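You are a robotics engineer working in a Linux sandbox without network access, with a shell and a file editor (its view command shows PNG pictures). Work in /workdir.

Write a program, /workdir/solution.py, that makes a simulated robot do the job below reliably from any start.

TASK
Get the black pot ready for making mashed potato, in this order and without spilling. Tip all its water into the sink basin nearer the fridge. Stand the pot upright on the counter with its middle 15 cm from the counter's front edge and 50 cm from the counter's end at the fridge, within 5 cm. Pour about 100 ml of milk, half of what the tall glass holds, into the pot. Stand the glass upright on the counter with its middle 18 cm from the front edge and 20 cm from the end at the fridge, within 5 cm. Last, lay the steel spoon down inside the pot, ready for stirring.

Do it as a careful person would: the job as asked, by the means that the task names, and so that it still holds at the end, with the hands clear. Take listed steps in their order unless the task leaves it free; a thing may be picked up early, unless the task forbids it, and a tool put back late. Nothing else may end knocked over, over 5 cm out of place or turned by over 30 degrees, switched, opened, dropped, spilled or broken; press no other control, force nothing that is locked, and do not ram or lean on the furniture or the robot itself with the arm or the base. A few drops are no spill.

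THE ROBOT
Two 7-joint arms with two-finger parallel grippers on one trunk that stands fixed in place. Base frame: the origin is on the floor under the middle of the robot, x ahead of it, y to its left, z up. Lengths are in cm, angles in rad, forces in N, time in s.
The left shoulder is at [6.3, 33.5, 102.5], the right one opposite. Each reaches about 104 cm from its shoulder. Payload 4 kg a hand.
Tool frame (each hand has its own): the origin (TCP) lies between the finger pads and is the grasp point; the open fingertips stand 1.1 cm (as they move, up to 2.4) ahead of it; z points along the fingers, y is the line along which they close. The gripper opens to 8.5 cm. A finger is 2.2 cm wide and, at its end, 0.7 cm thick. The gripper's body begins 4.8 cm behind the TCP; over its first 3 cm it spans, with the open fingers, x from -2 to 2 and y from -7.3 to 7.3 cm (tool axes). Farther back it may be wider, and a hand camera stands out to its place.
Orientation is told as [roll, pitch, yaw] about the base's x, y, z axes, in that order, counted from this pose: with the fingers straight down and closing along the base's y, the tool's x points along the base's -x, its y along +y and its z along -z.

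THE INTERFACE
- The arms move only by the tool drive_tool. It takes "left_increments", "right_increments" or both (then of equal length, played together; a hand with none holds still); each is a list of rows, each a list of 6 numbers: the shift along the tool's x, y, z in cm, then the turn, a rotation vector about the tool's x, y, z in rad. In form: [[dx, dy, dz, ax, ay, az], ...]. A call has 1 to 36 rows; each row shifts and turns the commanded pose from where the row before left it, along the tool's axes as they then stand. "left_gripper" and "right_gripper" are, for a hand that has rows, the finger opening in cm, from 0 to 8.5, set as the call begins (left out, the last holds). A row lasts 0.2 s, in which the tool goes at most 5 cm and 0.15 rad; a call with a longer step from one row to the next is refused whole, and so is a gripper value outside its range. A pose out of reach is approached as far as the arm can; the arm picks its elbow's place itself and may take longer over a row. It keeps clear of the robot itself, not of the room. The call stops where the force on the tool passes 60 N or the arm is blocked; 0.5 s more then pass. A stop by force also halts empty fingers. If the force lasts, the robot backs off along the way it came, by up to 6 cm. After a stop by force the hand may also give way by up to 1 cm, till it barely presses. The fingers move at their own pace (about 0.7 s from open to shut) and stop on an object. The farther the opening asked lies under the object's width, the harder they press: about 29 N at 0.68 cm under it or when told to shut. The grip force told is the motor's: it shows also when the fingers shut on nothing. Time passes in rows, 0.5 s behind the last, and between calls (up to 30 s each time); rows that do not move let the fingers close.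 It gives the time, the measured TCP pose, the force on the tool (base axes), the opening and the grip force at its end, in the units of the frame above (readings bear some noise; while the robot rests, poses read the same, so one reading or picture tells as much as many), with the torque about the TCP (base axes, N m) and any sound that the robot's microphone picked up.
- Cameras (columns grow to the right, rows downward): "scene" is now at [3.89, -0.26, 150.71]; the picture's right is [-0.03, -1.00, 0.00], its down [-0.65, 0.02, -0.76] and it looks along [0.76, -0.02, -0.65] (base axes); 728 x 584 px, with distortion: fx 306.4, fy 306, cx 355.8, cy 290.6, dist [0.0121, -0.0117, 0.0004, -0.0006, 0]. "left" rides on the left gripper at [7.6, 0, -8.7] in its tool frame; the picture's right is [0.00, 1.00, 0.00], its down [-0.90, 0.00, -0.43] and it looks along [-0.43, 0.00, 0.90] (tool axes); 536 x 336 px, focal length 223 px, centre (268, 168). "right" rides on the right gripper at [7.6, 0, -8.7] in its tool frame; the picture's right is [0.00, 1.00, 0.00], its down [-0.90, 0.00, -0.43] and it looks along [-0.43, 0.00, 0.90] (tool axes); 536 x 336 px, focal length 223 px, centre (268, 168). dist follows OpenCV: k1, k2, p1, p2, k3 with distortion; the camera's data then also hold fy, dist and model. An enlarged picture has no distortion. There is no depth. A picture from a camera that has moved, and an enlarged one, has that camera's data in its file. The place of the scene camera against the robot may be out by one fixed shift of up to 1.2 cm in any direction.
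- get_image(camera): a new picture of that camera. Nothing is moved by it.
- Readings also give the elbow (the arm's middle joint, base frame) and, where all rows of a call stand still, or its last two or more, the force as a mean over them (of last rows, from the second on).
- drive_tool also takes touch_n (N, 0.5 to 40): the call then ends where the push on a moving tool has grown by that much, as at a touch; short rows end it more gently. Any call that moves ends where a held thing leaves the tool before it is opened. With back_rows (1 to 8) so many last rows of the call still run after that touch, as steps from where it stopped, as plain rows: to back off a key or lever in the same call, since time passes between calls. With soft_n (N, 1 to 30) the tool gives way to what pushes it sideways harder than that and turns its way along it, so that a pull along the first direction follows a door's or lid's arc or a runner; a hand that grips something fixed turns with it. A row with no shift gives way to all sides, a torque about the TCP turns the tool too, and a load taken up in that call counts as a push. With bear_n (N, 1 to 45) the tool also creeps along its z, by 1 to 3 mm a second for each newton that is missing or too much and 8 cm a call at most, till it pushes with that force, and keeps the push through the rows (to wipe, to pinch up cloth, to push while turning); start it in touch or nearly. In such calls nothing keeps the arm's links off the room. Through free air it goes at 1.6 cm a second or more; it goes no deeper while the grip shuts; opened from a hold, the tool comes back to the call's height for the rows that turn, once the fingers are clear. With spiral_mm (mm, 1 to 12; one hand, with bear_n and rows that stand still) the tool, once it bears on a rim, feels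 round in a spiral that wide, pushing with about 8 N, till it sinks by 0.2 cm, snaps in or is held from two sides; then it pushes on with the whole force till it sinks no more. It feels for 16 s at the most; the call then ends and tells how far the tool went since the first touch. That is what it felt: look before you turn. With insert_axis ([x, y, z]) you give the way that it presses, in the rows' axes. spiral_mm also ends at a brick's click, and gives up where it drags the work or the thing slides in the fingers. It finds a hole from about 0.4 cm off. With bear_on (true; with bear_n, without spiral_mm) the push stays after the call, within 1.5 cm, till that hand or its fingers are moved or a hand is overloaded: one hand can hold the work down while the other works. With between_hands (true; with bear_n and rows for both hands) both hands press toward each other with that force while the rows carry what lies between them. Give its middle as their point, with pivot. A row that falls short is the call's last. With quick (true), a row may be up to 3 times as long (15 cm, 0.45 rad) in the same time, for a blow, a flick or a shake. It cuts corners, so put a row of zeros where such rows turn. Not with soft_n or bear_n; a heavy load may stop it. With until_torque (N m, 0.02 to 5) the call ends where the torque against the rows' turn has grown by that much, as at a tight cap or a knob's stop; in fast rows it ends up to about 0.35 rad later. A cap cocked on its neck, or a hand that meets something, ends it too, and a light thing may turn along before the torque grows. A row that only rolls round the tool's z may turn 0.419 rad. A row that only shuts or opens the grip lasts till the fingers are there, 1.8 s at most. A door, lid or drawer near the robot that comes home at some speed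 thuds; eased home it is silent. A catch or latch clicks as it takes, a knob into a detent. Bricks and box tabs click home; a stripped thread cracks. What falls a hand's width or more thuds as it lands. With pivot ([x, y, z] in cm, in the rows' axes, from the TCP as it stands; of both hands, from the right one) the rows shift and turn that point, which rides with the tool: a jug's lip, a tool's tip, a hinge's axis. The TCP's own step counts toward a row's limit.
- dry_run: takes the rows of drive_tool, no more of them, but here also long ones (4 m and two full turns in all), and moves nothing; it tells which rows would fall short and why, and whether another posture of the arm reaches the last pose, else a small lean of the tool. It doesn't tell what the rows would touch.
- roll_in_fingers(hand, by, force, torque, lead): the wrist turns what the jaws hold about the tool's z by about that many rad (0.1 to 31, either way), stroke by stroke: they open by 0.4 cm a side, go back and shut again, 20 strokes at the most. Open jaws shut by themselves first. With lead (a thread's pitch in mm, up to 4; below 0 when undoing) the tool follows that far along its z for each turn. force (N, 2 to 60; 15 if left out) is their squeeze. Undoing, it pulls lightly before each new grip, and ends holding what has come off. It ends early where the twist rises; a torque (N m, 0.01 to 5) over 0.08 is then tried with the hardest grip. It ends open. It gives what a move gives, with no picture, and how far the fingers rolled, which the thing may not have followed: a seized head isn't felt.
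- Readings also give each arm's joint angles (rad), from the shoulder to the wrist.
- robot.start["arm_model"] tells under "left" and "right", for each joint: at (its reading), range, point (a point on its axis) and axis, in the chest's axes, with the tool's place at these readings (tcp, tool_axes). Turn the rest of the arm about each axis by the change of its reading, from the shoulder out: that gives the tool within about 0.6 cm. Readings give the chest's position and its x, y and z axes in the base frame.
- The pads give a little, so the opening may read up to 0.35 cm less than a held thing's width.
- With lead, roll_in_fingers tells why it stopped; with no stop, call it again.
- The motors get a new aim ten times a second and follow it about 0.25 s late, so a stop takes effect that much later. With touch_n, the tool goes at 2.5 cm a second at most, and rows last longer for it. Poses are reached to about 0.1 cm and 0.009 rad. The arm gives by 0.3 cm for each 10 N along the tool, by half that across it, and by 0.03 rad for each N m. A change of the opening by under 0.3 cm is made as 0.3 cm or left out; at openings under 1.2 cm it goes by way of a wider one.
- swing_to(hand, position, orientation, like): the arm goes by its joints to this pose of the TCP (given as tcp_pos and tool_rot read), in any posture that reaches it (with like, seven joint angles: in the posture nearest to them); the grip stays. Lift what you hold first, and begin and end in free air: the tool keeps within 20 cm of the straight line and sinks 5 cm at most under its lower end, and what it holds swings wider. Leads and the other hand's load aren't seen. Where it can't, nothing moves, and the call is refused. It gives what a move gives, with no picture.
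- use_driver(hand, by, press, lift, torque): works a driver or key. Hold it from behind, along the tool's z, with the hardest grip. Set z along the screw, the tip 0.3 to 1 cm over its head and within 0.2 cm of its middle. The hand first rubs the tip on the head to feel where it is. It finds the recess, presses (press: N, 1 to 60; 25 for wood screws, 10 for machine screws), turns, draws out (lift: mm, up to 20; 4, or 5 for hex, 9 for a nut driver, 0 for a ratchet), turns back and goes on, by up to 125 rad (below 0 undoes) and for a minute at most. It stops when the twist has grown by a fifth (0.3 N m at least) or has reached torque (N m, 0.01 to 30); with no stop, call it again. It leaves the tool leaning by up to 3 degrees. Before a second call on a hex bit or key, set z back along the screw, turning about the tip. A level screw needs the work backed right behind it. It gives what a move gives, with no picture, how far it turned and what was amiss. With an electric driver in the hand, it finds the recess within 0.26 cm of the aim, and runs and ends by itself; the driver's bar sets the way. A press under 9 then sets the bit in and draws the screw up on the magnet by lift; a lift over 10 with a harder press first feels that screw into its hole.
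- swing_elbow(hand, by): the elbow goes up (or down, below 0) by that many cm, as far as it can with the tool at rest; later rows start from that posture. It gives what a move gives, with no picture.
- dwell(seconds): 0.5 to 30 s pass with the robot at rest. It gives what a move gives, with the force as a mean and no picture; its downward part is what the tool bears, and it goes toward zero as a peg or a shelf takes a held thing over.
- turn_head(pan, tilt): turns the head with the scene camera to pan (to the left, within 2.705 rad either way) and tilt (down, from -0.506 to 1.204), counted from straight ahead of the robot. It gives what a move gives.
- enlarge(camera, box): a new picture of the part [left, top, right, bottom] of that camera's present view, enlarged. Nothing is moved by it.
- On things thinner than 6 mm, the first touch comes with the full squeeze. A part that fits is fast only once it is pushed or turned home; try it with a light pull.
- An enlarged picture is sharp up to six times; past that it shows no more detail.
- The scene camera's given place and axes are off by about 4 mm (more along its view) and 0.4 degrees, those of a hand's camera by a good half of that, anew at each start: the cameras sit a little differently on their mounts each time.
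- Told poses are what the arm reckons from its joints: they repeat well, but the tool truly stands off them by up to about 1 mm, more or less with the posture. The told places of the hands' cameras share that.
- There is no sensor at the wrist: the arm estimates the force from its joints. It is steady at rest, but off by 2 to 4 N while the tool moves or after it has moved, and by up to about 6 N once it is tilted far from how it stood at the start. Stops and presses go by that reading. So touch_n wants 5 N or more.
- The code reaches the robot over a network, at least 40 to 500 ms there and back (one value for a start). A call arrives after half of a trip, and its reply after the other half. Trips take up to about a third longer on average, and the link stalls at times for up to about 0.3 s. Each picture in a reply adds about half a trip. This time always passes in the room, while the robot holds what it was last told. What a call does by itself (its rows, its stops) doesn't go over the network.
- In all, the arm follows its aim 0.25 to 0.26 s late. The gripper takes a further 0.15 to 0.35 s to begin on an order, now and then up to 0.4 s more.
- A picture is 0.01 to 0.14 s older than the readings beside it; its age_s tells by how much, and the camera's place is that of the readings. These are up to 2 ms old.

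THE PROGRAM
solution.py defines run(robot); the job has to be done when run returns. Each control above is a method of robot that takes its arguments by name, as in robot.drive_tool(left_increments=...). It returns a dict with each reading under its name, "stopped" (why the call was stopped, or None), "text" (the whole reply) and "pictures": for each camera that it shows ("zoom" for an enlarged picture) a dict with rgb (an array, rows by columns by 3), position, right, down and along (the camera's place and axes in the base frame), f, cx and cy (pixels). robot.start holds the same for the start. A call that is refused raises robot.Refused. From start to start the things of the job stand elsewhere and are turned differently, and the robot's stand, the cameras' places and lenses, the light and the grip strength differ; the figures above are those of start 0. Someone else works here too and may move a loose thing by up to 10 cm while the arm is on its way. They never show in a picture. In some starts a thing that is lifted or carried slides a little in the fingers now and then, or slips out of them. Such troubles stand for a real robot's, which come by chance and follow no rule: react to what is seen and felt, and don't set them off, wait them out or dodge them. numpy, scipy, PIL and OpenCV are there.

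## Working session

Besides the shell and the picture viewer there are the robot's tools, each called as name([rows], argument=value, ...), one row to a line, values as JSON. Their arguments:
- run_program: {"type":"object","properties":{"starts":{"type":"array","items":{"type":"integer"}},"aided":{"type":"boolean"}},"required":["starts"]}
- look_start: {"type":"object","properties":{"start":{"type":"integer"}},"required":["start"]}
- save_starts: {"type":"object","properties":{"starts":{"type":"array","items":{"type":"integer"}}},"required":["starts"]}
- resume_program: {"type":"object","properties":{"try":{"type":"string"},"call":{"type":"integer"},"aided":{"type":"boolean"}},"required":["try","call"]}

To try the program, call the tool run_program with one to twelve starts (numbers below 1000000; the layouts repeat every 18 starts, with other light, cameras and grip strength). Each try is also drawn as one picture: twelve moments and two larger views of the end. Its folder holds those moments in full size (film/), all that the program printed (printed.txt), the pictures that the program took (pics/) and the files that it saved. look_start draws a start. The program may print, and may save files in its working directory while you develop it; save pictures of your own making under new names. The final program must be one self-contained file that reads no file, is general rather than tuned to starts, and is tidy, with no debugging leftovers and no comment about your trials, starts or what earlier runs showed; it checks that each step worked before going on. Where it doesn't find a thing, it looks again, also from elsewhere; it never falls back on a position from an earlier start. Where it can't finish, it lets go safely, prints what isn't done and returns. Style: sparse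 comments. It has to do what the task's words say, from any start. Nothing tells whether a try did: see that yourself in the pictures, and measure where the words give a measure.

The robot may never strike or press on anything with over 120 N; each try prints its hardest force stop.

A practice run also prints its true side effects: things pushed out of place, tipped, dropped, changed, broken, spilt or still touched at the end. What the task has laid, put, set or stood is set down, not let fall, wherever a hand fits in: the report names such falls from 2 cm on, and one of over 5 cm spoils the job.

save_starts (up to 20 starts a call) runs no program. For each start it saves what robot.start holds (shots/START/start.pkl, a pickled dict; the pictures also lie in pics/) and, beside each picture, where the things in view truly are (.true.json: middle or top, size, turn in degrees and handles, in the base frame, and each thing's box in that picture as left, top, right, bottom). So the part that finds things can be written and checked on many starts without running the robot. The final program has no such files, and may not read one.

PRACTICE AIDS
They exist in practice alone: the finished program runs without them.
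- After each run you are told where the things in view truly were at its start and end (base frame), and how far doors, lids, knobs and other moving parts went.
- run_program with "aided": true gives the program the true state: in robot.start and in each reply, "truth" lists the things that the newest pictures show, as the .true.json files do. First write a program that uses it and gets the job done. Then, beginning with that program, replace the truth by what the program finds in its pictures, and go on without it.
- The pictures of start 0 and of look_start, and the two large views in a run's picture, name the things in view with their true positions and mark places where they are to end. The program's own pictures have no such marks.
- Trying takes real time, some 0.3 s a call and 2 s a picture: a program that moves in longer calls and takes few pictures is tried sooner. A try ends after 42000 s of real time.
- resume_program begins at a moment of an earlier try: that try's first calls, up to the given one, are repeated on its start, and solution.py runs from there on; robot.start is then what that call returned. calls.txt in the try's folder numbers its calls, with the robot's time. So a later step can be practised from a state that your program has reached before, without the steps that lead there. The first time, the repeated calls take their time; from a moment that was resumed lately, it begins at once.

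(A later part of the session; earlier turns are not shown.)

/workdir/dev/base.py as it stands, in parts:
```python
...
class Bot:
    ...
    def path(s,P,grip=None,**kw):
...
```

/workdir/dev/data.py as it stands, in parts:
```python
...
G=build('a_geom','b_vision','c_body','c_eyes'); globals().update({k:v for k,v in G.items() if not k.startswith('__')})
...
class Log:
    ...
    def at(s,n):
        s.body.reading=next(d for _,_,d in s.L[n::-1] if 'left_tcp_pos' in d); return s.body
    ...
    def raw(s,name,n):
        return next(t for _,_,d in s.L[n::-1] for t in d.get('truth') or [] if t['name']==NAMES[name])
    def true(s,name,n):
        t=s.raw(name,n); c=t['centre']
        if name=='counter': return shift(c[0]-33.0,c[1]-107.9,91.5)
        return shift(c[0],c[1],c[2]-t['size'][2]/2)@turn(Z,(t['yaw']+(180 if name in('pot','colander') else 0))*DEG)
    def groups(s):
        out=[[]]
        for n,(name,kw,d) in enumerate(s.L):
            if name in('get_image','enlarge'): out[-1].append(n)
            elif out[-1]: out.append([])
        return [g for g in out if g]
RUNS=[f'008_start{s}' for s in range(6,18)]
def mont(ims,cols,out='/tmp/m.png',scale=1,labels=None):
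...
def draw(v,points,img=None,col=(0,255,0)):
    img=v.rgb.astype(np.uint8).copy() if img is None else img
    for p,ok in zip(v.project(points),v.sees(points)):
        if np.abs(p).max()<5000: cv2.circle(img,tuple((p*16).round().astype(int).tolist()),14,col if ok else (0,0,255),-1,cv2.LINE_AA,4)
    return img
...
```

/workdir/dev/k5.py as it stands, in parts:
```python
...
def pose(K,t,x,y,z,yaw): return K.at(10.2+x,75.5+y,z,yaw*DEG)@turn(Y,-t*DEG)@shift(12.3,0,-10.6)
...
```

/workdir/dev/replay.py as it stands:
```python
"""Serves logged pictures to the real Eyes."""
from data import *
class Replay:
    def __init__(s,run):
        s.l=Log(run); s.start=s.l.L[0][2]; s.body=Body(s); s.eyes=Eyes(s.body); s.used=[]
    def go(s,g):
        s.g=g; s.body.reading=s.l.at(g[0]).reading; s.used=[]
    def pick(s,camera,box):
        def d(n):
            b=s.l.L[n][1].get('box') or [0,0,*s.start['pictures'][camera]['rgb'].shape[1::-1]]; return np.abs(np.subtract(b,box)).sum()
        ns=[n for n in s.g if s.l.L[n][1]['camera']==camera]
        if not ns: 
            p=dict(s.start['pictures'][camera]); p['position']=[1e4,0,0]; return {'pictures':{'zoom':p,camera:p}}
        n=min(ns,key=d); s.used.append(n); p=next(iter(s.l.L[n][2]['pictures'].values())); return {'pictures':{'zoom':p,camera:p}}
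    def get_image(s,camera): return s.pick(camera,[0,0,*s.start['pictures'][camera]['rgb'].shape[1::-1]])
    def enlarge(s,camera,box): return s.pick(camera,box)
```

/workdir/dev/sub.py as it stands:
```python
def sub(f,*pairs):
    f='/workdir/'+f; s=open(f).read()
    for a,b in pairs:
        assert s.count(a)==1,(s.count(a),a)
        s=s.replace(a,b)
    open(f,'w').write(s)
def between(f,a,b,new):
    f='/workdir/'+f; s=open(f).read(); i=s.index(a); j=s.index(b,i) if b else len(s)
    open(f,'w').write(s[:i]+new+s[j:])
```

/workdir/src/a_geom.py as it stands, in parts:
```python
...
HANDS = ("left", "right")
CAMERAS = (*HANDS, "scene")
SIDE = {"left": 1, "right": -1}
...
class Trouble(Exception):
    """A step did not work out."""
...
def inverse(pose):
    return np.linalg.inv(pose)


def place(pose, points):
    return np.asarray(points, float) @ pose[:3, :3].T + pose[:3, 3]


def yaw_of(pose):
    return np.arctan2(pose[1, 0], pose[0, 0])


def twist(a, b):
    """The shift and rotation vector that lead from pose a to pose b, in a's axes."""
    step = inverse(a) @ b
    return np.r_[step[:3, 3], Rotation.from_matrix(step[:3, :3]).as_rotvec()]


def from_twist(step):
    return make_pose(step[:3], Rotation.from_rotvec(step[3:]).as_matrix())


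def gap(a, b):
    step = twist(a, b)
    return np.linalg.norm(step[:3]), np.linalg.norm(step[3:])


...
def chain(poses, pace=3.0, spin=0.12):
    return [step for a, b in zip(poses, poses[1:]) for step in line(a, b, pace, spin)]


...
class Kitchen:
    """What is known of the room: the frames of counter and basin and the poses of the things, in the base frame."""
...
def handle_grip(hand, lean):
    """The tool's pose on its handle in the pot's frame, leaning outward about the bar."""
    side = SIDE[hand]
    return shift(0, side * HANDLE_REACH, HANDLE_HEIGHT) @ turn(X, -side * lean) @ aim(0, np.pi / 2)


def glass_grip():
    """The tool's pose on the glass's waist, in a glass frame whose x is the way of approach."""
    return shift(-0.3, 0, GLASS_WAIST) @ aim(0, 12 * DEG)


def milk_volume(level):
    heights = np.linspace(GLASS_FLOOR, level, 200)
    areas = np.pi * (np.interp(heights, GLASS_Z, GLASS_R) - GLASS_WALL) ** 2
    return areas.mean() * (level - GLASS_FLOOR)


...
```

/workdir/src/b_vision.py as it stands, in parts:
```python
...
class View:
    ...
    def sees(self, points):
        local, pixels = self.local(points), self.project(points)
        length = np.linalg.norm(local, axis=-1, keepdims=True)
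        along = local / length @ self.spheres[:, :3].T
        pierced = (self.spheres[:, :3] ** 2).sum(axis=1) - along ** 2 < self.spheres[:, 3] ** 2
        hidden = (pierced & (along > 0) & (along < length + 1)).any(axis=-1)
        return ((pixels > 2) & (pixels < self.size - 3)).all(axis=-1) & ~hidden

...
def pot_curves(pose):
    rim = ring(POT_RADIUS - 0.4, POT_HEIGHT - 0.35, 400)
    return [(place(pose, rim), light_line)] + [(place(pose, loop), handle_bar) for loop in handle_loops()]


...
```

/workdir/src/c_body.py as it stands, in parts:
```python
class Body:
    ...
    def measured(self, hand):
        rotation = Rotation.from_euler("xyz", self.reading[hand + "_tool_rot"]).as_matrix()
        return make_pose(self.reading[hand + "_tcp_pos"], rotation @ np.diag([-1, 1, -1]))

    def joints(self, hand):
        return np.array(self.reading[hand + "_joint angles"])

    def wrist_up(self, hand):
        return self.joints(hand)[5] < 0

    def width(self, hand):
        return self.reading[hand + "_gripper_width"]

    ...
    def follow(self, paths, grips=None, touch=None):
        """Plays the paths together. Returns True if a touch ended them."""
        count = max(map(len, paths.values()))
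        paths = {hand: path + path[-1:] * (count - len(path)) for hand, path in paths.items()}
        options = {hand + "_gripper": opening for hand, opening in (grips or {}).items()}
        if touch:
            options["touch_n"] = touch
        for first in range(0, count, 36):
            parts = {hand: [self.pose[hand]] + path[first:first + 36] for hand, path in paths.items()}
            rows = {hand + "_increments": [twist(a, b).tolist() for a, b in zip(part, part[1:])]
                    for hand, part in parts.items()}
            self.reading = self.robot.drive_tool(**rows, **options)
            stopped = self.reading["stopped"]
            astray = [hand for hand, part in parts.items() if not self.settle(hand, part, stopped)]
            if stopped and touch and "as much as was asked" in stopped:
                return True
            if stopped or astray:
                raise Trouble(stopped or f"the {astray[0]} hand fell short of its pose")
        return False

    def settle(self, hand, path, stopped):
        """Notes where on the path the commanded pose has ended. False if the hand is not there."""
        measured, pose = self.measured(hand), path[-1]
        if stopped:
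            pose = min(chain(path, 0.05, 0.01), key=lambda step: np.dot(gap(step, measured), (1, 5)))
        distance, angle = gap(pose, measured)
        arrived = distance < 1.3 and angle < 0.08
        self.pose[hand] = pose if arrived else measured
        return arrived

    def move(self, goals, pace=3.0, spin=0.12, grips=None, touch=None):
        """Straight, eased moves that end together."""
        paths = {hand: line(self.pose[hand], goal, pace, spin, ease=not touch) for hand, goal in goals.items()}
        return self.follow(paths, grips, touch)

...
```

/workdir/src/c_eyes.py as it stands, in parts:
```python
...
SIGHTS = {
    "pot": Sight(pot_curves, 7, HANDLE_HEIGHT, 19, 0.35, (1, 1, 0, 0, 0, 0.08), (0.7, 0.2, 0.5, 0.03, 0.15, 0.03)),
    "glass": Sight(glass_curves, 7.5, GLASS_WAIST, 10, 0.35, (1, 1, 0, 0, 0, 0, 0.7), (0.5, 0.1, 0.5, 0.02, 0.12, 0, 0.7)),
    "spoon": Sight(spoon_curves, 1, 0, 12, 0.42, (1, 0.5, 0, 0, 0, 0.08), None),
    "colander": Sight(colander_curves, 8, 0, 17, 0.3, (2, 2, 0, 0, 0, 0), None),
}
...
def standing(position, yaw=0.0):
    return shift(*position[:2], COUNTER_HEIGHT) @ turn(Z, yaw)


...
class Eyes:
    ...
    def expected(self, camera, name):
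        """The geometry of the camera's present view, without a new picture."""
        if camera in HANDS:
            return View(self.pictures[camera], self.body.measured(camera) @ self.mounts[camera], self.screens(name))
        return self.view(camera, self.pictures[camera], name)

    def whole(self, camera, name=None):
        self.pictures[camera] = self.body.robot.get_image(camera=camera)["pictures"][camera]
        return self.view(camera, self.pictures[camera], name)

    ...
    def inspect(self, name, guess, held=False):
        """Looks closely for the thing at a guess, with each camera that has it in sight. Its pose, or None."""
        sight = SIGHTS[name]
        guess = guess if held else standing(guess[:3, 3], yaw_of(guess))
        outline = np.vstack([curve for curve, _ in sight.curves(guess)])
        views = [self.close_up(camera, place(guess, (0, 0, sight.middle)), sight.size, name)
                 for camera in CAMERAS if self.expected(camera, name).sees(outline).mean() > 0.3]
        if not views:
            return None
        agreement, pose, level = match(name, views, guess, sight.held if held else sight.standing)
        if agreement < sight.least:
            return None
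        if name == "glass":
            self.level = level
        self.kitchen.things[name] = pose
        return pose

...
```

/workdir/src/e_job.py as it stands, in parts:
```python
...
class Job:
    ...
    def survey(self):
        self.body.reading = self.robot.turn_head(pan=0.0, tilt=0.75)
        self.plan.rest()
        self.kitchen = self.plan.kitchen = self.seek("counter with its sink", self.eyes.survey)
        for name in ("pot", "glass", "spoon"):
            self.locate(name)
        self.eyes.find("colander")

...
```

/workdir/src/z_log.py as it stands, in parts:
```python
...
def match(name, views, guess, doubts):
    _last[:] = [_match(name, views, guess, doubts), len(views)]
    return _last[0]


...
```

```bash
cd /workdir; grep -c "^Trouble.*left the tool" runs/009_*/printed.txt | tr '\n' ' '; echo; for f in $(grep -l "^Trouble.*left the tool" runs/009_*/printed.txt); do echo == $f; grep -A2 "STOP.*left the tool" $f | grep -v "^--" | sed 's/; the commanded.*//; s/ q \[.*//; s/: the held thing left the tool//' | paste - - - | sed 's/  */ /g'; done; grep -B12 -A3 "fell short" runs/009_*/printed.txt | grep -v NOTE | cut -d- -f2- | cut -c1-190 | head -50
```

```text
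runs/009_start18/printed.txt:0 runs/009_start19/printed.txt:0 runs/009_start20/printed.txt:0 runs/009_start21/printed.txt:2 runs/009_start22/printed.txt:2 runs/009_start23/printed.txt:0 runs/009_start24/printed.txt:1 runs/009_start26/printed.txt:2 runs/009_start30/printed.txt:1 runs/009_start32/printed.txt:2 runs/009_start33/printed.txt:0 runs/009_start34/printed.txt:0 
== runs/009_start21/printed.txt
145 drive_tool t 230.6 rt 1656 7 STOP stopped in row 6 (left hand)	 l [40.73, 23.12, 103.56] F [0.1, -0.8, -0.8] w 0.0 35.7	 r [50.65, -6.13, 103.23] F [0.6, -1.1, -2.9] w 1.45 44.7
170 drive_tool t 262.4 rt 1729 7 STOP stopped in row 7 (left hand)	 l [40.57, 22.67, 103.71] F [-1.3, -3.0, 0.4] w 0.0 36.2	 r [50.72, -6.33, 103.76] F [-1.3, 1.7, -5.5] w 1.45 44.4
== runs/009_start22/printed.txt
140 drive_tool t 239.6 rt 1691 14 STOP stopped in row 7 (left hand)	 l [43.14, 27.47, 103.93] F [-1.0, 0.4, -1.2] w 0.0 34.2	 r [47.97, -4.4, 104.06] F [-1.1, -3.7, 0.5] w 1.44 42.9
199 drive_tool t 356.6 rt 1917 13 STOP stopped in row 7 (right hand)	 l [44.54, 31.36, 104.03] F [-1.5, 0.3, -4.2] w 1.44 43.0	 r [45.37, 0.82, 103.98] F [-0.4, -1.7, -0.1] w 0.0 32.3
== runs/009_start24/printed.txt
174 drive_tool t 263.8 rt 1620 14 STOP stopped in row 10 (left hand)	 l [56.08, 34.48, 104.08] F [1.4, -2.2, 1.8] w 0.0 31.3	 r [54.44, 3.96, 104.06] F [0.9, -1.3, -4.6] w 1.47 41.9
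== runs/009_start26/printed.txt
75 drive_tool t 72.5 rt 308 13 STOP stopped in row 7 (left hand)	 l [44.58, 28.98, 104.1] F [0.1, -0.4, 2.0] w 0.0 23.0	 r [47.58, -4.05, 104.68] F [-0.9, -1.6, -4.3] w 1.45 28.1
134 drive_tool t 175.2 rt 2137 7 STOP stopped in row 7 (left hand)	 l [41.3, 18.27, 103.69] F [-0.8, 0.5, 0.4] w 0.0 22.7	 r [50.5, -10.87, 103.55] F [2.2, -3.8, -2.7] w 1.45 28.6
== runs/009_start30/printed.txt
209 drive_tool t 421.4 rt 2070 7 STOP stopped in row 7 (left hand)	 l [46.0, 20.04, 103.7] F [0.0, -1.9, 0.9] w 0.0 23.7	 r [54.63, -9.32, 103.48] F [1.4, -1.7, -4.5] w 1.45 28.8
== runs/009_start32/printed.txt
102 drive_tool t 104.1 rt 417 13 STOP stopped in row 8 (left hand)	 l [50.31, 32.74, 104.31] F [1.1, -2.2, 0.4] w 0.0 21.3	 r [50.16, 2.07, 104.02] F [0.1, -3.4, -2.3] w 1.44 26.3
153 drive_tool t 173.5 rt 1751 7 STOP stopped in row 7 (right hand)	 l [46.78, 18.91, 103.55] F [0.0, -0.5, -2.7] w 1.44 26.4	 r [55.71, -10.45, 103.81] F [0.4, -1.8, 0.2] w 0.0 21.8
   TRUE black pot [46.1, 4.8, 97.5] -163.0 4
144 drive_tool t 248.9 rt 1709 17 STOP stopped in row 15 (right hand): the force on the tool changed by as much as was asked; the commanded pose now lies on the row's line, as far along as t
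      r [50.46, -9.62, 100.15] F [0.2, -2.1, 1.0] w 1.44 43.2 q [0.1, 0.51, -0.32, 1.41, -0.17, 1.23, -0.04]
   TRUE black pot [46.0, 4.8, 96.8] -163.0 0
145 drive_tool t 251.2 rt 1713 5 
      r [50.46, -9.5, 100.15] F [0.8, -0.7, 1.4] w 3.0 0.0 q [0.1, 0.51, -0.32, 1.4, -0.17, 1.23, -0.04]
146 drive_tool t 253.2 rt 1717 6 
      r [48.7, -10.36, 106.97] F [0.1, -0.8, 1.1] w 2.96 0.0 q [0.09, 0.42, -0.32, 1.32, -0.18, 1.4, -0.07]
147 drive_tool t 257.1 rt 1724 15 
      l [33.7, 31.64, 125.72] F [-3.0, 1.0, -1.1] w 8.5 0.0 q [-0.25, -0.42, 0.45, 1.89, -0.78, 1.45, 1.4]
      r [28.21, -35.92, 133.2] F [-0.3, -1.6, 0.4] w 8.5 0.0 q [-0.31, -0.59, 0.31, 1.61, -0.48, 1.51, 0.81]
runs/009_start22/printed.txt:Trouble while trying to set down what is held: the right hand fell short of its pose
148 drive_tool t 258.3 rt 1726 2 
      r [30.11, -37.09, 132.74] F [-0.1, -0.4, 0.5] w 8.5 0.0 q [-0.26, -0.53, 0.37, 1.61, -0.51, 1.5, 0.87]
149 enlarge left [301, 1, 406, 67]
-
75 drive_tool t 72.5 rt 308 13 STOP stopped in row 7 (left hand): the held thing left the tool; the commanded pose is now the measured one
      l [44.58, 28.98, 104.1] F [0.1, -0.4, 2.0] w 0.0 23.0 q [-0.25, 0.21, -0.11, 1.7, -0.32, 1.27, 0.18]
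      r [47.58, -4.05, 104.68] F [-0.9, -1.6, -4.3] w 1.45 28.1 q [0.37, 0.38, -0.11, 1.43, -0.25, 1.21, -0.33]
   TRUE black pot [45.6, 9.7, 98.8] -175.0 12
Trouble while trying to tip the water into the sink: stopped in row 7 (left hand): the held thing left the tool; the commanded pose is now the measured one
76 drive_tool t 74.3 rt 628 6 
      l [42.49, 30.07, 110.9] F [0.1, -0.1, 1.3] w 0.0 23.6 q [-0.28, 0.13, -0.09, 1.58, -0.32, 1.48, 0.16]
   TRUE black pot [45.7, 9.7, 98.8] -174.0 12
77 drive_tool t 76.6 rt 970 8 
      r [50.06, -10.75, 102.0] F [2.7, -2.8, -2.0] w 1.45 28.7 q [0.2, 0.43, -0.12, 1.44, -0.26, 1.24, -0.0]
   TRUE black pot [46.3, 3.3, 97.7] -166.0 5
runs/009_start26/printed.txt:Trouble while trying to set down what is held: the right hand fell short of its pose
78 drive_tool t 77.4 rt 1104 1 
      r [50.08, -10.75, 102.0] F [2.7, -2.7, -1.9] w 1.45 28.6 q [0.2, 0.44, -0.12, 1.44, -0.26, 1.24, -0.0]
79 drive_tool t 78.6 rt 1301 3 
```

```bash
cd /workdir; cat > /tmp/t.py <<'E'
import sys,time; sys.path.insert(0,'dev')
from replay import *
ims=[]
for run in RUNS[:12]:
    r=Replay(run); gs=r.l.groups(); r.go(gs[0]); K=r.eyes.survey(); out=[]
    for g in gs[1:]:
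        r.go(g); b=r.body
        if not(1.1<b.width('left')<1.9 and 1.1<b.width('right')<1.9): continue
        L,R=b.measured('left'),b.measured('right'); lean=np.arccos(L[:3,2]@R[:3,2])/2
        guess=L@inverse(handle_grip('left',lean)); outline=np.vstack([c for c,_ in pot_curves(guess)])
        vs=[r.eyes.whole(h,'pot') for h in HANDS]
        a,P,_=match('pot',vs,guess,SIGHTS['pot'].held)
        out.append('%s a %.2f d %.2f'%(np.array([r.eyes.expected(c,'pot').sees(outline).mean() for c in CAMERAS]),a,np.dot(gap(P,guess),(1,8))))
        if run==RUNS[1]: ims+=[draw(v,np.vstack([c for c,_ in pot_curves(P)])[::3]) for v in vs]
    print(run,*out)
mont(ims,2,scale=.9)
E
python /tmp/t.py
```

```text
008_start6 [0.28 0.28 0.74] a 0.51 d 0.70 [0.28 0.28 0.7 ] a 0.65 d 0.38 [0.28 0.28 0.74] a 0.51 d 0.41
008_start7 [0.28 0.28 0.75] a 0.57 d 0.82 [0.28 0.29 0.68] a 0.72 d 0.44 [0.28 0.28 0.75] a 0.58 d 0.37
008_start8 [0.28 0.27 0.75] a 0.49 d 0.42 [0.28 0.28 0.69] a 0.65 d 0.45 [0.28 0.27 0.75] a 0.51 d 0.36
008_start9 [0.28 0.28 0.74] a 0.52 d 0.88 [0.28 0.28 0.71] a 0.67 d 0.55 [0.28 0.27 0.74] a 0.53 d 0.40
008_start10 [0.28 0.28 0.74] a 0.48 d 1.12 [0.28 0.29 0.7 ] a 0.55 d 0.25 [0.28 0.28 0.73] a 0.51 d 0.61
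008_start11 [0.27 0.27 0.76] a 0.54 d 1.07 [0.28 0.29 0.71] a 0.66 d 0.87 [0.27 0.26 0.75] a 0.55 d 0.56
008_start12 [0.28 0.28 0.74] a 0.51 d 0.89 [0.28 0.29 0.69] a 0.64 d 0.43 [0.28 0.28 0.74] a 0.41 d 0.95
008_start13 [0.28 0.28 0.75] a 0.55 d 0.87 [0.28 0.28 0.68] a 0.66 d 0.44 [0.28 0.28 0.75] a 0.48 d 0.36
008_start14 [0.28 0.28 0.74] a 0.47 d 0.71 [0.29 0.29 0.71] a 0.63 d 0.44 [0.29 0.28 0.74] a 0.48 d 0.29
008_start15 [0.28 0.28 0.75] a 0.52 d 0.67 [0.28 0.29 0.66] a 0.70 d 0.72 [0.28 0.29 0.74] a 0.52 d 0.66
008_start16 [0.28 0.28 0.75] a 0.53 d 0.76 [0.28 0.28 0.71] a 0.67 d 0.27 [0.28 0.27 0.74] a 0.50 d 0.48
008_start17 [0.28 0.28 0.74] a 0.50 d 0.71 [0.28 0.28 0.7 ] a 0.54 d 0.50 [0.28 0.28 0.74] a 0.51 d 0.62
```

View /tmp/m.png

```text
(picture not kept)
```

```bash
cd /workdir; cat > /tmp/t.py <<'E'
import sys,time,glob; sys.path.insert(0,'dev')
from data import *
for run in [r.split('/')[1] for r in sorted(glob.glob('runs/009*'))]+['008_start11','007_start2']:
    l=Log(run); seq=''
    for n,(name,kw,d) in enumerate(l.L):
        if name!='drive_tool' or 'left_increments' not in kw or 'right_increments' not in kw: continue
        b=l.at(n-1)
        if not(1.1<b.width('left')<1.9 and 1.1<b.width('right')<1.9) or 'left_gripper' in kw: continue
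        P0={h:b.measured(h) for h in HANDS}; r0=b.reading; seq+=' %d%s'%(len(kw['left_increments']),'*' if d['stopped'] and 'left the tool' in d['stopped'] else '')
        if d['stopped'] and 'left the tool' in d['stopped']:
            b=l.at(n); print(run,n,d['stopped'][:32],'dt %.1f'%(d['t']-r0['t']),[x for x in d['text'].split('\n') if 'sound' in x or 'heard' in x])
            for h in HANDS:
                path=[P0[h]]
                for row in kw[h+'_increments']: path+=[path[-1]@from_twist(np.array(row)*s) for s in np.arange(1,11)/10]
                k=np.argmin([gap(p,b.measured(h))[0] for p in path]); print('     ',h,'at row %.1f'%(k/10),'off',twist(path[k],b.measured(h)),'before F',r0[h+'_ft_force'],'w',r0[h+'_gripper_width'],'dq',b.joints(h)-r0[h+'_joint angles'])
    print(run,seq)
E
python /tmp/t.py | cut -c1-200
```

```text
009_start18  7 13 15 1 17 7 13 24 36 36 28 1 16 7 13 15 1 17 7 13 15 1 17 7 13 15 1 17 7 13 15 1 17
009_start19  7 13 24 36 36 28 1 17 7 13 24 36 36 28 1 17 7 13 15 1 16 7 13 24 36 36 28 1 16 7 13 24 36 36 28 1 17 7 13 24 36 36 28 1 17
009_start20  7 13 24 36 36 28 1 17 7 13 15 1 17 7 13 15 1 17 7 13 15 1 17 7 13 15 1 17 7 13 15 1 16
009_start21 145 stopped in row 6 (left hand): th dt 2.1 []
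      left at row 5.8 off [-0.02 -0.16 -0.06  0.   -0.    0.01] before F [1.6, -5.2, 1.7] w 1.48 dq [-0.   -0.03  0.01 -0.07  0.01  0.11 -0.01]
      right at row 5.1 off [ 0.03  0.34 -0.1  -0.   -0.   -0.01] before F [-1.1, 4.8, 1.5] w 1.48 dq [ 0.   -0.02  0.   -0.07 -0.01  0.09  0.  ]
009_start21 170 stopped in row 7 (left hand): th dt 1.7 []
      left at row 6.3 off [-0.04 -0.06 -0.02  0.    0.    0.01] before F [1.6, -3.6, 1.5] w 1.48 dq [-0.   -0.04  0.   -0.08  0.01  0.11 -0.02]
      right at row 6.0 off [ 0.06  0.25 -0.07 -0.01  0.   -0.01] before F [-1.2, 4.1, 0.4] w 1.48 dq [ 0.01 -0.02  0.   -0.08 -0.    0.1  -0.  ]
009_start21  7 13 24 36 36 28 1 17 7 14 24 36 36 29 1 17 7 13 24 36 36 28 1 17 7* 7* 7 14 24 36 36 29 1 17
009_start22 140 stopped in row 7 (left hand): th dt 2.2 []
      left at row 5.6 off [ 0.06  0.1  -0.34  0.    0.    0.01] before F [1.0, -3.6, -5.3] w 1.48 dq [-0.15  0.08  0.09 -0.11 -0.01  0.16  0.41]
      right at row 4.7 off [-0.2  -0.09 -0.47 -0.02  0.02  0.04] before F [-1.9, 3.4, -5.8] w 1.44 dq [ 0.13 -0.08  0.03  0.09 -0.   -0.12 -0.27]
009_start22 199 stopped in row 7 (right hand): t dt 2.3 []
      left at row 6.9 off [ 0.04  0.07 -0.19  0.   -0.01  0.01] before F [0.3, -3.2, -6.3] w 1.48 dq [-0.22  0.14  0.1  -0.19  0.01  0.24  0.56]
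      right at row 6.8 off [-0.14  0.01 -0.22 -0.   -0.   -0.01] before F [-0.8, 0.5, -4.9] w 1.44 dq [ 0.26 -0.08  0.03  0.11  0.01 -0.19 -0.47]
009_start22  7 13 24 36 36 28 1 17 7 13 15 1 17 7 13 24 36 36 28 1 17 7 14* 7 13 24 36 36 28 1 16 7 13*
009_start23  7 13 24 36 36 28 1 17 7 13 24 36 36 28 1 16 7 13 24 36 36 28 1 17 7 13 24 36 36 28 1 17 7 13 24 36 36 28 1 16 7 13 24 36 36 28 1 17
009_start24 174 stopped in row 10 (left hand): t dt 2.4 []
      left at row 9.1 off [ 0.05  0.22 -0.33 -0.   -0.    0.01] before F [1.1, -4.9, -5.2] w 1.47 dq [-0.32  0.23 -0.   -0.37  0.02  0.36  0.63]
      right at row 9.0 off [-0.12  0.01 -0.56 -0.   -0.   -0.01] before F [-0.2, 2.6, -5.0] w 1.47 dq [ 0.31 -0.13  0.07  0.22 -0.   -0.27 -0.57]
009_start24  7 13 24 36 36 28 1 17 7 14 24 36 36 29 1 16 7 14 24 36 36 29 1 17 7 14 16 1 17 7 14* 7 14 16 1 17
009_start26 75 stopped in row 7 (left hand): th dt 2.1 []
      left at row 6.2 off [ 0.03  0.14 -0.02 -0.    0.    0.  ] before F [1.0, -3.0, -4.7] w 1.45 dq [-0.2   0.12  0.1  -0.15 -0.01  0.2   0.51]
      right at row 4.9 off [-0.25 -0.36 -1.04 -0.03  0.04  0.06] before F [-0.5, 1.1, -6.7] w 1.48 dq [ 0.18 -0.09  0.03  0.09  0.03 -0.14 -0.37]
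009_start26 134 stopped in row 7 (left hand): th dt 2.6 []
      left at row 6.9 off [ 0.05 -0.02 -0.01  0.    0.    0.  ] before F [0.1, -2.1, 1.5] w 1.48 dq [-0.   -0.04  0.01 -0.08  0.01  0.12 -0.03]
      right at row 5.9 off [ 0.01  0.29 -0.09 -0.01  0.   -0.01] before F [0.8, 1.2, 2.6] w 1.48 dq [ 0.   -0.03  0.   -0.07  0.    0.09 -0.02]
009_start26  7 13 15 1 17 7 13* 7 13 24 36 36 28 1 17 7* 7 13 24 36 36 28 1 16 7 14 24 36 36 29 1 17
009_start30 209 stopped in row 7 (left hand): th dt 2.6 []
      left at row 6.0 off [-0.   -0.27 -0.07  0.   -0.    0.01] before F [1.6, -5.1, 2.4] w 1.47 dq [ 0.   -0.03  0.   -0.07  0.02  0.1  -0.03]
      right at row 5.8 off [ 0.02  0.01 -0.02  0.    0.   -0.01] before F [0.6, 1.1, 1.9] w 1.47 dq [ 0.   -0.02  0.   -0.07  0.    0.09 -0.02]
009_start30  7 13 24 36 36 28 1 17 7 13 24 36 36 28 1 17 7 13 24 36 36 28 1 17 7 13 24 36 36 28 1 17 7 13 24 36 36 28 1 17 7*
009_start32 102 stopped in row 8 (left hand): th dt 2.2 []
      left at row 7.6 off [ 0.04  0.03 -0.1  -0.   -0.    0.  ] before F [1.6, -4.6, -6.1] w 1.48 dq [-0.29  0.17  0.05 -0.25 -0.    0.29  0.61]
      right at row 7.5 off [-0.09  0.02 -0.26  0.    0.   -0.  ] before F [-1.8, 3.4, -6.7] w 1.48 dq [ 0.29 -0.1   0.04  0.16  0.   -0.23 -0.52]
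009_start32 153 stopped in row 7 (right hand): t dt 2.6 []
      left at row 5.6 off [ 0.05 -0.16 -0.04  0.   -0.    0.01] before F [0.5, -4.1, 2.2] w 1.48 dq [-0.   -0.03  0.   -0.07  0.01  0.1  -0.02]
      right at row 6.9 off [-0.01  0.12 -0.04 -0.    0.   -0.  ] before F [-0.8, 1.1, 0.9] w 1.44 dq [ 0.   -0.02  0.   -0.08  0.    0.1  -0.02]
009_start32  7 13 15 1 16 7 13 15 1 17 7 13* 7 13 15 1 16 7* 7 13 24 36 36 28 1 16
009_start33  7 13 15 1 17 7 14 16 1 16 7 13 15 1 16 7 13 15 1 17 7 13 15 1 17 7 13 15 1 17
009_start34  7 13 15 1 17 7 13 15 1 17 7 13 15 1 17 7 13 15 1 17 7 13 15 1 17 7 13 15 1 17
008_start11 30 stopped in row 5 (left hand): th dt 1.7 []
      left at row 4.4 off [ 0.04  0.08 -0.32  0.    0.    0.  ] before F [0.7, -1.6, -7.3] w 1.49 dq [-0.13  0.06  0.03 -0.09 -0.01  0.13  0.28]
      right at row 4.2 off [-0.03 -0.22 -0.36 -0.   -0.   -0.01] before F [-1.4, 2.7, -3.7] w 1.49 dq [ 0.11 -0.05  0.01  0.07 -0.   -0.09 -0.2 ]
008_start11 53 stopped in row 7 (left hand): th dt 2.4 []
      left at row 5.8 off [-0.01 -0.1  -0.06  0.   -0.    0.01] before F [2.7, -1.6, 1.3] w 1.49 dq [ 0.   -0.03  0.   -0.07  0.01  0.1  -0.02]
      right at row 5.3 off [ 0.06  0.2  -0.09 -0.   -0.   -0.01] before F [-0.9, 2.3, 2.9] w 1.49 dq [-0.   -0.01  0.   -0.08  0.01  0.08 -0.01]
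008_start11  7 13* 7* 7 14 24 36 36 17 3 17
007_start2 18 stopped in row 7 (left hand): th dt 2.8 []
      left at row 6.5 off [ 0.09 -0.24 -0.09  0.   -0.    0.01] before F [1.3, -5.3, 2.1] w 1.49 dq [ 0.   -0.03  0.01 -0.08  0.02  0.1  -0.03]
      right at row 5.8 off [-0.04  0.22 -0.12  0.   -0.   -0.01] before F [0.4, 1.9, 3.4] w 1.49 dq [-0.01 -0.01 -0.   -0.08  0.01  0.08 -0.04]
007_start2  7*
```

```bash
cd /workdir; cat > /tmp/t.py <<'E'
import sys,time,glob; sys.path.insert(0,'dev')
from data import *
rows=[]
for run in [r.split('/')[1] for r in sorted(glob.glob('runs/009*'))]:
    l=Log(run)
    for n,(name,kw,d) in enumerate(l.L):
        if name=='drive_tool' and kw.get('left_gripper')==0 and kw.get('right_gripper')==0:
            b=l.at(n); P=l.true('pot',n); st=' '.join(l.L[m][2].get('stopped') or '' for m in(n+1,n+2))
            for h in HANDS:
                bar=place(inverse(b.measured(h))@P,(0,SIDE[h]*15.2,8.8))
                rows.append([f'({h} hand): the held' in st,*bar*(1,SIDE[h],1),b.width(h),d[h+'_grasp_force'],*np.array(d[h+'_ft_force'])*(1,SIDE[h],1)])
R=np.array(rows,float); print('slip  bar xyz in tool, width, grip, F')
for k in(0,1): r=R[R[:,0]==k]; print(len(r),r.mean(0),'\n  ',r.std(0))
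E
python /tmp/t.py
```

```text
slip  bar xyz in tool, width, grip, F
134 [ 0.   -0.1  -0.05  0.02  1.48 33.38  0.25 -2.22  1.4 ] 
   [0.   0.18 0.04 0.1  0.01 6.79 1.31 1.95 1.17]
10 [ 1.   -0.12 -0.01  0.05  1.47 35.62  0.84 -2.49  1.58] 
   [0.   0.14 0.03 0.09 0.02 7.65 0.87 1.72 0.67]
```

```bash
cd /workdir; grep -A6 "^147 drive" runs/009_start22/printed.txt | cut -c1-260; grep -h NOTE runs/009_*/printed.txt runs/008_*/printed.txt | sed 's/[-0-9.]\+/#/g' | cut -c1-170 | sort | uniq -c | sort -rn | head -20
```

```text
147 drive_tool t 257.1 rt 1724 15 
      l [33.7, 31.64, 125.72] F [-3.0, 1.0, -1.1] w 8.5 0.0 q [-0.25, -0.42, 0.45, 1.89, -0.78, 1.45, 1.4]
      r [28.21, -35.92, 133.2] F [-0.3, -1.6, 0.4] w 8.5 0.0 q [-0.31, -0.59, 0.31, 1.61, -0.48, 1.51, 0.81]
Trouble while trying to set down what is held: the right hand fell short of its pose
148 drive_tool t 258.3 rt 1726 2 
      r [30.11, -37.09, 132.74] F [-0.1, -0.4, 0.5] w 8.5 0.0 q [-0.26, -0.53, 0.37, 1.61, -0.51, 1.5, 0.87]
149 enlarge left [301, 1, 406, 67]
   1683    NOTE # times; it has an f, cx and cy of its own
     72    NOTE stopped in row # (right hand): the force on the tool changed by as much as was asked; the commanded pose now lies on the row's line, as far along as the tool got
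     68    NOTE stops so far: #
     56    NOTE right hand out of reach, approached as far as the arm can: row #
     53    NOTE stopped in row # (left hand): the force on the tool changed by as much as was asked; the commanded pose now lies on the row's line, as far along as the tool got
     10    NOTE stopped in row # (left hand): the held thing left the tool; the commanded pose is now the measured one
      5    NOTE stopped in row # (left hand): the arm was blocked; the commanded pose is now the measured one
      2    NOTE stopped in row # (right hand): the held thing left the tool; the commanded pose is now the measured one
```

```bash
cd /workdir; for f in runs/009_start{18,19,21,22,24,26}/printed.txt runs/008_start{9,10,13,15}/printed.txt; do grep -B3 -m1 "out of reach" $f | cut -c1-170; done
```

```text
   TRUE black pot [72.0, 39.1, 105.8] 168.0 55
79 swing_elbow t 78.3 rt 563 0 
      r [66.11, 24.77, 108.01] F [-1.9, 1.5, -8.2] w 1.48 34.3 q [1.12, 0.88, 0.35, 0.83, 0.55, 0.79, -1.3]
   NOTE right hand out of reach, approached as far as the arm can: row 1
   TRUE black pot [71.6, 38.8, 105.8] 168.0 55
53 swing_elbow t 41.9 rt 520 0 
      r [65.77, 24.42, 107.92] F [2.7, 3.1, -4.0] w 1.48 37.0 q [1.11, 0.86, 0.34, 0.87, 0.56, 0.77, -1.31]
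   NOTE right hand out of reach, approached as far as the arm can: row 1
   TRUE black pot [66.0, 43.8, 105.5] 170.0 53
53 swing_elbow t 43.1 rt 508 0 
      r [60.54, 29.47, 107.87] F [-0.3, 4.2, -10.0] w 1.45 45.3 q [1.2, 0.91, 0.35, 0.76, 0.51, 0.88, -1.3]
   NOTE right hand out of reach, approached as far as the arm can: row 1
   TRUE black pot [66.5, 39.2, 106.0] 168.0 55
53 swing_elbow t 60.6 rt 598 0 
      r [60.25, 24.79, 108.27] F [-2.1, -3.2, -4.6] w 1.48 42.8 q [1.25, 0.8, 0.43, 1.0, 0.56, 0.76, -1.39]
   NOTE right hand out of reach, approached as far as the arm can: row 1
   TRUE black pot [77.1, 38.8, 106.2] 168.0 55
53 swing_elbow t 42.5 rt 314 0 
      r [71.33, 24.6, 108.18] F [0.1, -3.0, -4.5] w 1.47 41.9 q [1.05, 0.96, 0.51, 0.68, 0.18, 0.76, -1.02]
   NOTE right hand out of reach, approached as far as the arm can: row 1
   TRUE black pot [67.0, 39.0, 105.6] 167.0 55
105 swing_elbow t 118.6 rt 1880 0 
      r [60.6, 24.69, 107.87] F [-2.1, -7.8, -2.8] w 1.48 28.8 q [1.14, 0.78, 0.21, 1.0, 0.74, 0.81, -1.47]
   NOTE right hand out of reach, approached as far as the arm can: row 1
   TRUE black pot [71.5, 38.7, 105.4] 167.0 56
34 swing_elbow t 36.0 rt 432 0 
      r [65.36, 24.48, 107.4] F [-0.2, 3.4, -4.2] w 1.48 21.6 q [1.16, 0.87, 0.42, 0.91, 0.52, 0.72, -1.32]
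   NOTE right hand out of reach, approached as far as the arm can: row 1
   TRUE black pot [76.5, 38.6, 105.4] 167.0 56
34 swing_elbow t 43.3 rt 474 0 
      r [70.41, 24.41, 107.35] F [3.9, 5.2, -2.3] w 1.48 31.7 q [1.06, 0.95, 0.43, 0.73, 0.4, 0.75, -1.18]
   NOTE right hand out of reach, approached as far as the arm can: row 1
   TRUE black pot [66.5, 38.6, 105.5] 168.0 56
34 swing_elbow t 48.3 rt 479 0 
      r [60.42, 24.31, 107.4] F [1.0, 2.7, -4.5] w 1.48 30.9 q [1.21, 0.78, 0.31, 1.06, 0.75, 0.74, -1.52]
   NOTE right hand out of reach, approached as far as the arm can: row 1
   TRUE black pot [66.5, 43.6, 105.3] 168.0 56
34 swing_elbow t 33.4 rt 374 0 
      r [60.44, 29.35, 107.4] F [-1.2, 1.3, -5.9] w 1.49 42.6 q [1.21, 0.91, 0.32, 0.8, 0.63, 0.87, -1.41]
   NOTE right hand out of reach, approached as far as the arm can: row 1
```

```bash
cd /workdir; cat > /tmp/a.py <<'E'
import sys; sys.path.insert(0,'dev')
from sub import *
sub('src/c_eyes.py',
('''                 for camera in CAMERAS if self.expected(camera, name).sees(outline).mean() > 0.3]
''','''                 for camera in (HANDS if held and name == "pot" else CAMERAS)
                 if self.expected(camera, name).sees(outline).mean() > 0.18]
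'''),
('HANDLE_HEIGHT, 19, 0.35,','HANDLE_HEIGHT, 19, 0.3,'))
between('src/c_body.py','            astray = [','    def move(','''            touched = bool(touch and stopped and "as much as was asked" in stopped)
            if stopped and not touched:
                self.pose.update({hand: self.measured(hand) for hand in parts})
                raise Trouble(stopped)
            self.arrive({hand: self.nearest(hand, part) if touched else part[-1] for hand, part in parts.items()})
            if touched:
                return True
        return False

    def nearest(self, hand, path):
        measured = self.measured(hand)
        return min(chain(path, 0.05, 0.01), key=lambda pose: np.dot(gap(pose, measured), (1, 5)))

    def arrive(self, poses):
        """Notes the commanded poses, and makes sure that the hands are there."""
        astray = {hand: self.measured(hand) for hand, pose in poses.items()
                  if np.greater(gap(pose, self.measured(hand)), (1.3, 0.08)).any()}
        self.pose.update({**poses, **astray})
        if astray:
            raise Trouble("a hand fell short of its pose")

''')
between('src/c_body.py','        self.pose[hand] = pose\n        if not self.settle',None,'        self.arrive({hand: pose})\n')
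E
python /tmp/a.py; cat > /tmp/t.py <<'E'
import sys,time; sys.path.insert(0,'dev')
from replay import *
plain=G['match']; last=[]
def m(*a): r=plain(*a); last.append(r); return r
G['match']=m
for run in RUNS[1:]+['007_start3','007_start5','006_start1']:
    r=Replay(run); gs=r.l.groups(); r.go(gs[0])
    try: K=r.eyes.survey()
    except Exception: K=None
    if K is None: K=r.eyes.kitchen=Kitchen(r.l.true('counter',5),None)
    out=[]
    for g in gs[1:]:
        r.go(g); b=r.body; T={n:standing(r.l.true(n,g[-1])[:3,3],yaw_of(r.l.true(n,g[-1]))) for n in('pot','glass','spoon')}; K.things.update(T)
        L,R=b.measured('left'),b.measured('right'); jobs=[]
        if 5<b.width('left')<7.5: K.things['glass']=L@inverse(glass_grip()); jobs=[('glass',1)]*int(K.things['glass'][2,2]>.95)+[('pot',0)]*int(K.things['glass'][2,2]>.95 and gap(L,T['pot'])[0]<20)
        elif .25<b.width('right')<1: jobs=[('pot',0)]
        elif b.wrist_up('left'): jobs=[('glass',0)]
        elif 2<b.width('right')<2.8 and gap(T['spoon'],T['pot'])[0]>10: jobs=[('spoon',0)]
        for name,held in jobs:
            r.go(g); last.clear(); r.eyes.inspect(name,K.things[name],held)
            if not last: out.append(name+' hidden'); continue
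            a,P,lv=last[-1]; c=np.array(r.l.raw(name,g[-1])['centre']); e=np.linalg.norm(place(P,(0,0,dict(pot=5.3,glass=7.5,spoon=.9)[name]))-c)
            out.append('%s%s%d %.2f/%.1f'%(name[0],'H'*held,len(r.used),a,e)+('/%.0f'%milk_volume(lv))*(name=='glass'))
    print(run[4:],' | '.join(out))
E
python /tmp/t.py
```

```text
start7 g2 0.49/0.1/205 | g3 0.52/0.1/204 | gH3 0.33/0.1/206 | gH3 0.62/0.2/201 | p2 0.73/0.4 | gH3 0.62/0.2/201 | p2 0.74/0.4 | gH3 0.47/0.1/205 | s2 0.63/0.1 | s2 0.57/0.1 | p2 0.73/0.3 | p3 0.77/0.3
start8 g3 0.55/0.3/207 | g3 0.63/0.3/207 | gH3 0.29/0.3/204 | gH3 0.59/0.3/201 | p2 0.71/0.1 | gH3 0.57/0.4/201 | p2 0.71/0.1 | gH3 0.46/0.3/206 | s2 0.52/0.2 | s2 0.61/0.2 | p2 0.72/0.3 | p3 0.60/0.4
start9 g3 0.59/0.4/205 | g3 0.61/0.4/204 | gH3 0.33/0.3/205 | gH3 0.65/0.4/202 | p2 0.48/0.3 | gH3 0.62/0.4/202 | p2 0.44/0.3 | gH3 0.44/0.4/213 | s2 0.65/0.2 | s2 0.61/0.3 | p2 0.78/0.2 | p3 0.70/0.3
start10 g2 0.59/0.2/206 | g3 0.59/0.2/202 | gH3 0.33/0.3/205 | gH3 0.64/0.2/199 | p2 0.68/0.3 | gH3 0.64/0.2/201 | p2 0.69/0.3 | gH3 0.53/0.5/205 | s2 0.45/0.3 | s2 0.60/0.4 | p2 0.77/0.2 | p3 0.62/0.1
start11 g3 0.53/0.0/207 | g3 0.57/0.0/206 | gH3 0.38/0.2/204 | gH3 0.62/0.4/202 | p2 0.65/0.3 | gH3 0.55/0.2/203 | p2 0.67/0.3 | gH3 0.50/0.1/205 | s2 0.72/0.1 | s2 0.73/0.1 | p2 0.77/0.1 | p3 0.73/0.2
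start12 g3 0.61/0.2/201 | g3 0.66/0.3/200 | gH3 0.45/0.4/201 | gH3 0.53/0.2/198 | p2 0.80/0.3 | gH3 0.51/0.2/199 | p2 0.74/0.3 | gH3 0.35/0.4/204 | s2 0.48/0.4 | s2 0.61/0.1 | p2 0.79/0.1 | p3 0.72/0.1
start13 g3 0.63/0.1/204 | g3 0.67/0.1/202 | gH3 0.44/0.2/198 | gH3 0.62/0.3/201 | p2 0.60/0.2 | gH3 0.63/0.3/201 | p2 0.62/0.2 | gH3 0.48/0.2/202 | s2 0.56/0.3 | s2 0.51/0.7 | p2 0.72/0.2 | p3 0.69/0.1
start14 g3 0.63/0.3/207 | g3 0.62/0.1/207 | gH3 0.25/0.4/206 | gH3 0.64/0.5/205 | p2 0.53/0.3 | gH3 0.62/0.5/205 | p2 0.54/0.3 | gH3 0.42/0.4/210 | s2 0.54/0.1 | s2 0.58/0.1 | p2 0.72/0.2 | p3 0.59/0.4
start15 g3 0.62/0.1/205 | g3 0.63/0.1/203 | gH3 0.43/0.3/206 | gH3 0.72/0.2/201 | p2 0.53/0.4 | gH3 0.70/0.2/201 | p2 0.59/0.4 | gH3 0.46/0.2/203 | s2 0.60/0.7 | s2 0.57/0.5 | p3 0.75/0.5 | p3 0.48/0.7
start16 g3 0.65/0.1/205 | g3 0.68/0.2/202 | gH3 0.46/0.1/198 | gH3 0.64/0.2/200 | p2 0.72/0.2 | gH3 0.65/0.2/201 | p2 0.73/0.3 | gH3 0.49/0.1/206 | s2 0.65/0.1 | s2 0.81/0.1 | p2 0.79/0.0 | p3 0.70/0.1
start17 g3 0.45/0.1/207 | g3 0.56/0.2/204 | gH3 0.37/0.3/206 | gH3 0.67/0.2/200 | p2 0.72/0.6 | gH3 0.66/0.1/200 | p2 0.70/0.6 | gH3 0.48/0.3/206 | s2 0.57/0.1 | s2 0.58/0.4 | s2 0.57/0.1 | s2 0.47/0.4 | s2 0.55/0.1 | s2 0.48/0.4 | s2 0.55/0.1 | s2 0.47/0.4 | s2 0.56/0.1 | s2 0.44/0.4
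start3 g2 0.61/0.2/203 | g2 0.64/0.2/199 | gH2 0.54/0.2/203 | gH3 0.70/0.1/200 | p2 0.75/0.2 | gH3 0.60/0.1/171 | p2 0.54/0.3 | gH3 0.55/0.1/125 | p2 0.59/0.2 | g2 0.62/0.1/129 | s1 0.74/0.1 | s2 0.41/0.0 | p0 0.40/0.0 | p3 0.56/0.2
start5 g2 0.56/0.1/208 | g2 0.62/0.1/207 | gH2 0.54/0.1/206 | gH3 0.68/0.1/201 | p2 0.55/0.3 | gH3 0.65/0.1/173 | p2 0.65/0.4 | gH3 0.57/0.3/122 | p2 0.51/0.6 | g2 0.64/0.2/133 | s1 0.69/0.1 | s2 0.56/0.0 | p0 0.40/0.0 | p3 0.50/0.5
start1 g2 0.54/0.2/206 | g2 0.60/0.2/203 | gH2 0.55/0.2/206 | gH2 0.73/0.2/200 | p1 0.51/0.3 | gH2 0.65/0.2/162 | p1 0.55/0.3 | gH2 0.54/0.3/119 | p1 0.55/0.3 | g2 0.61/0.3/118
```

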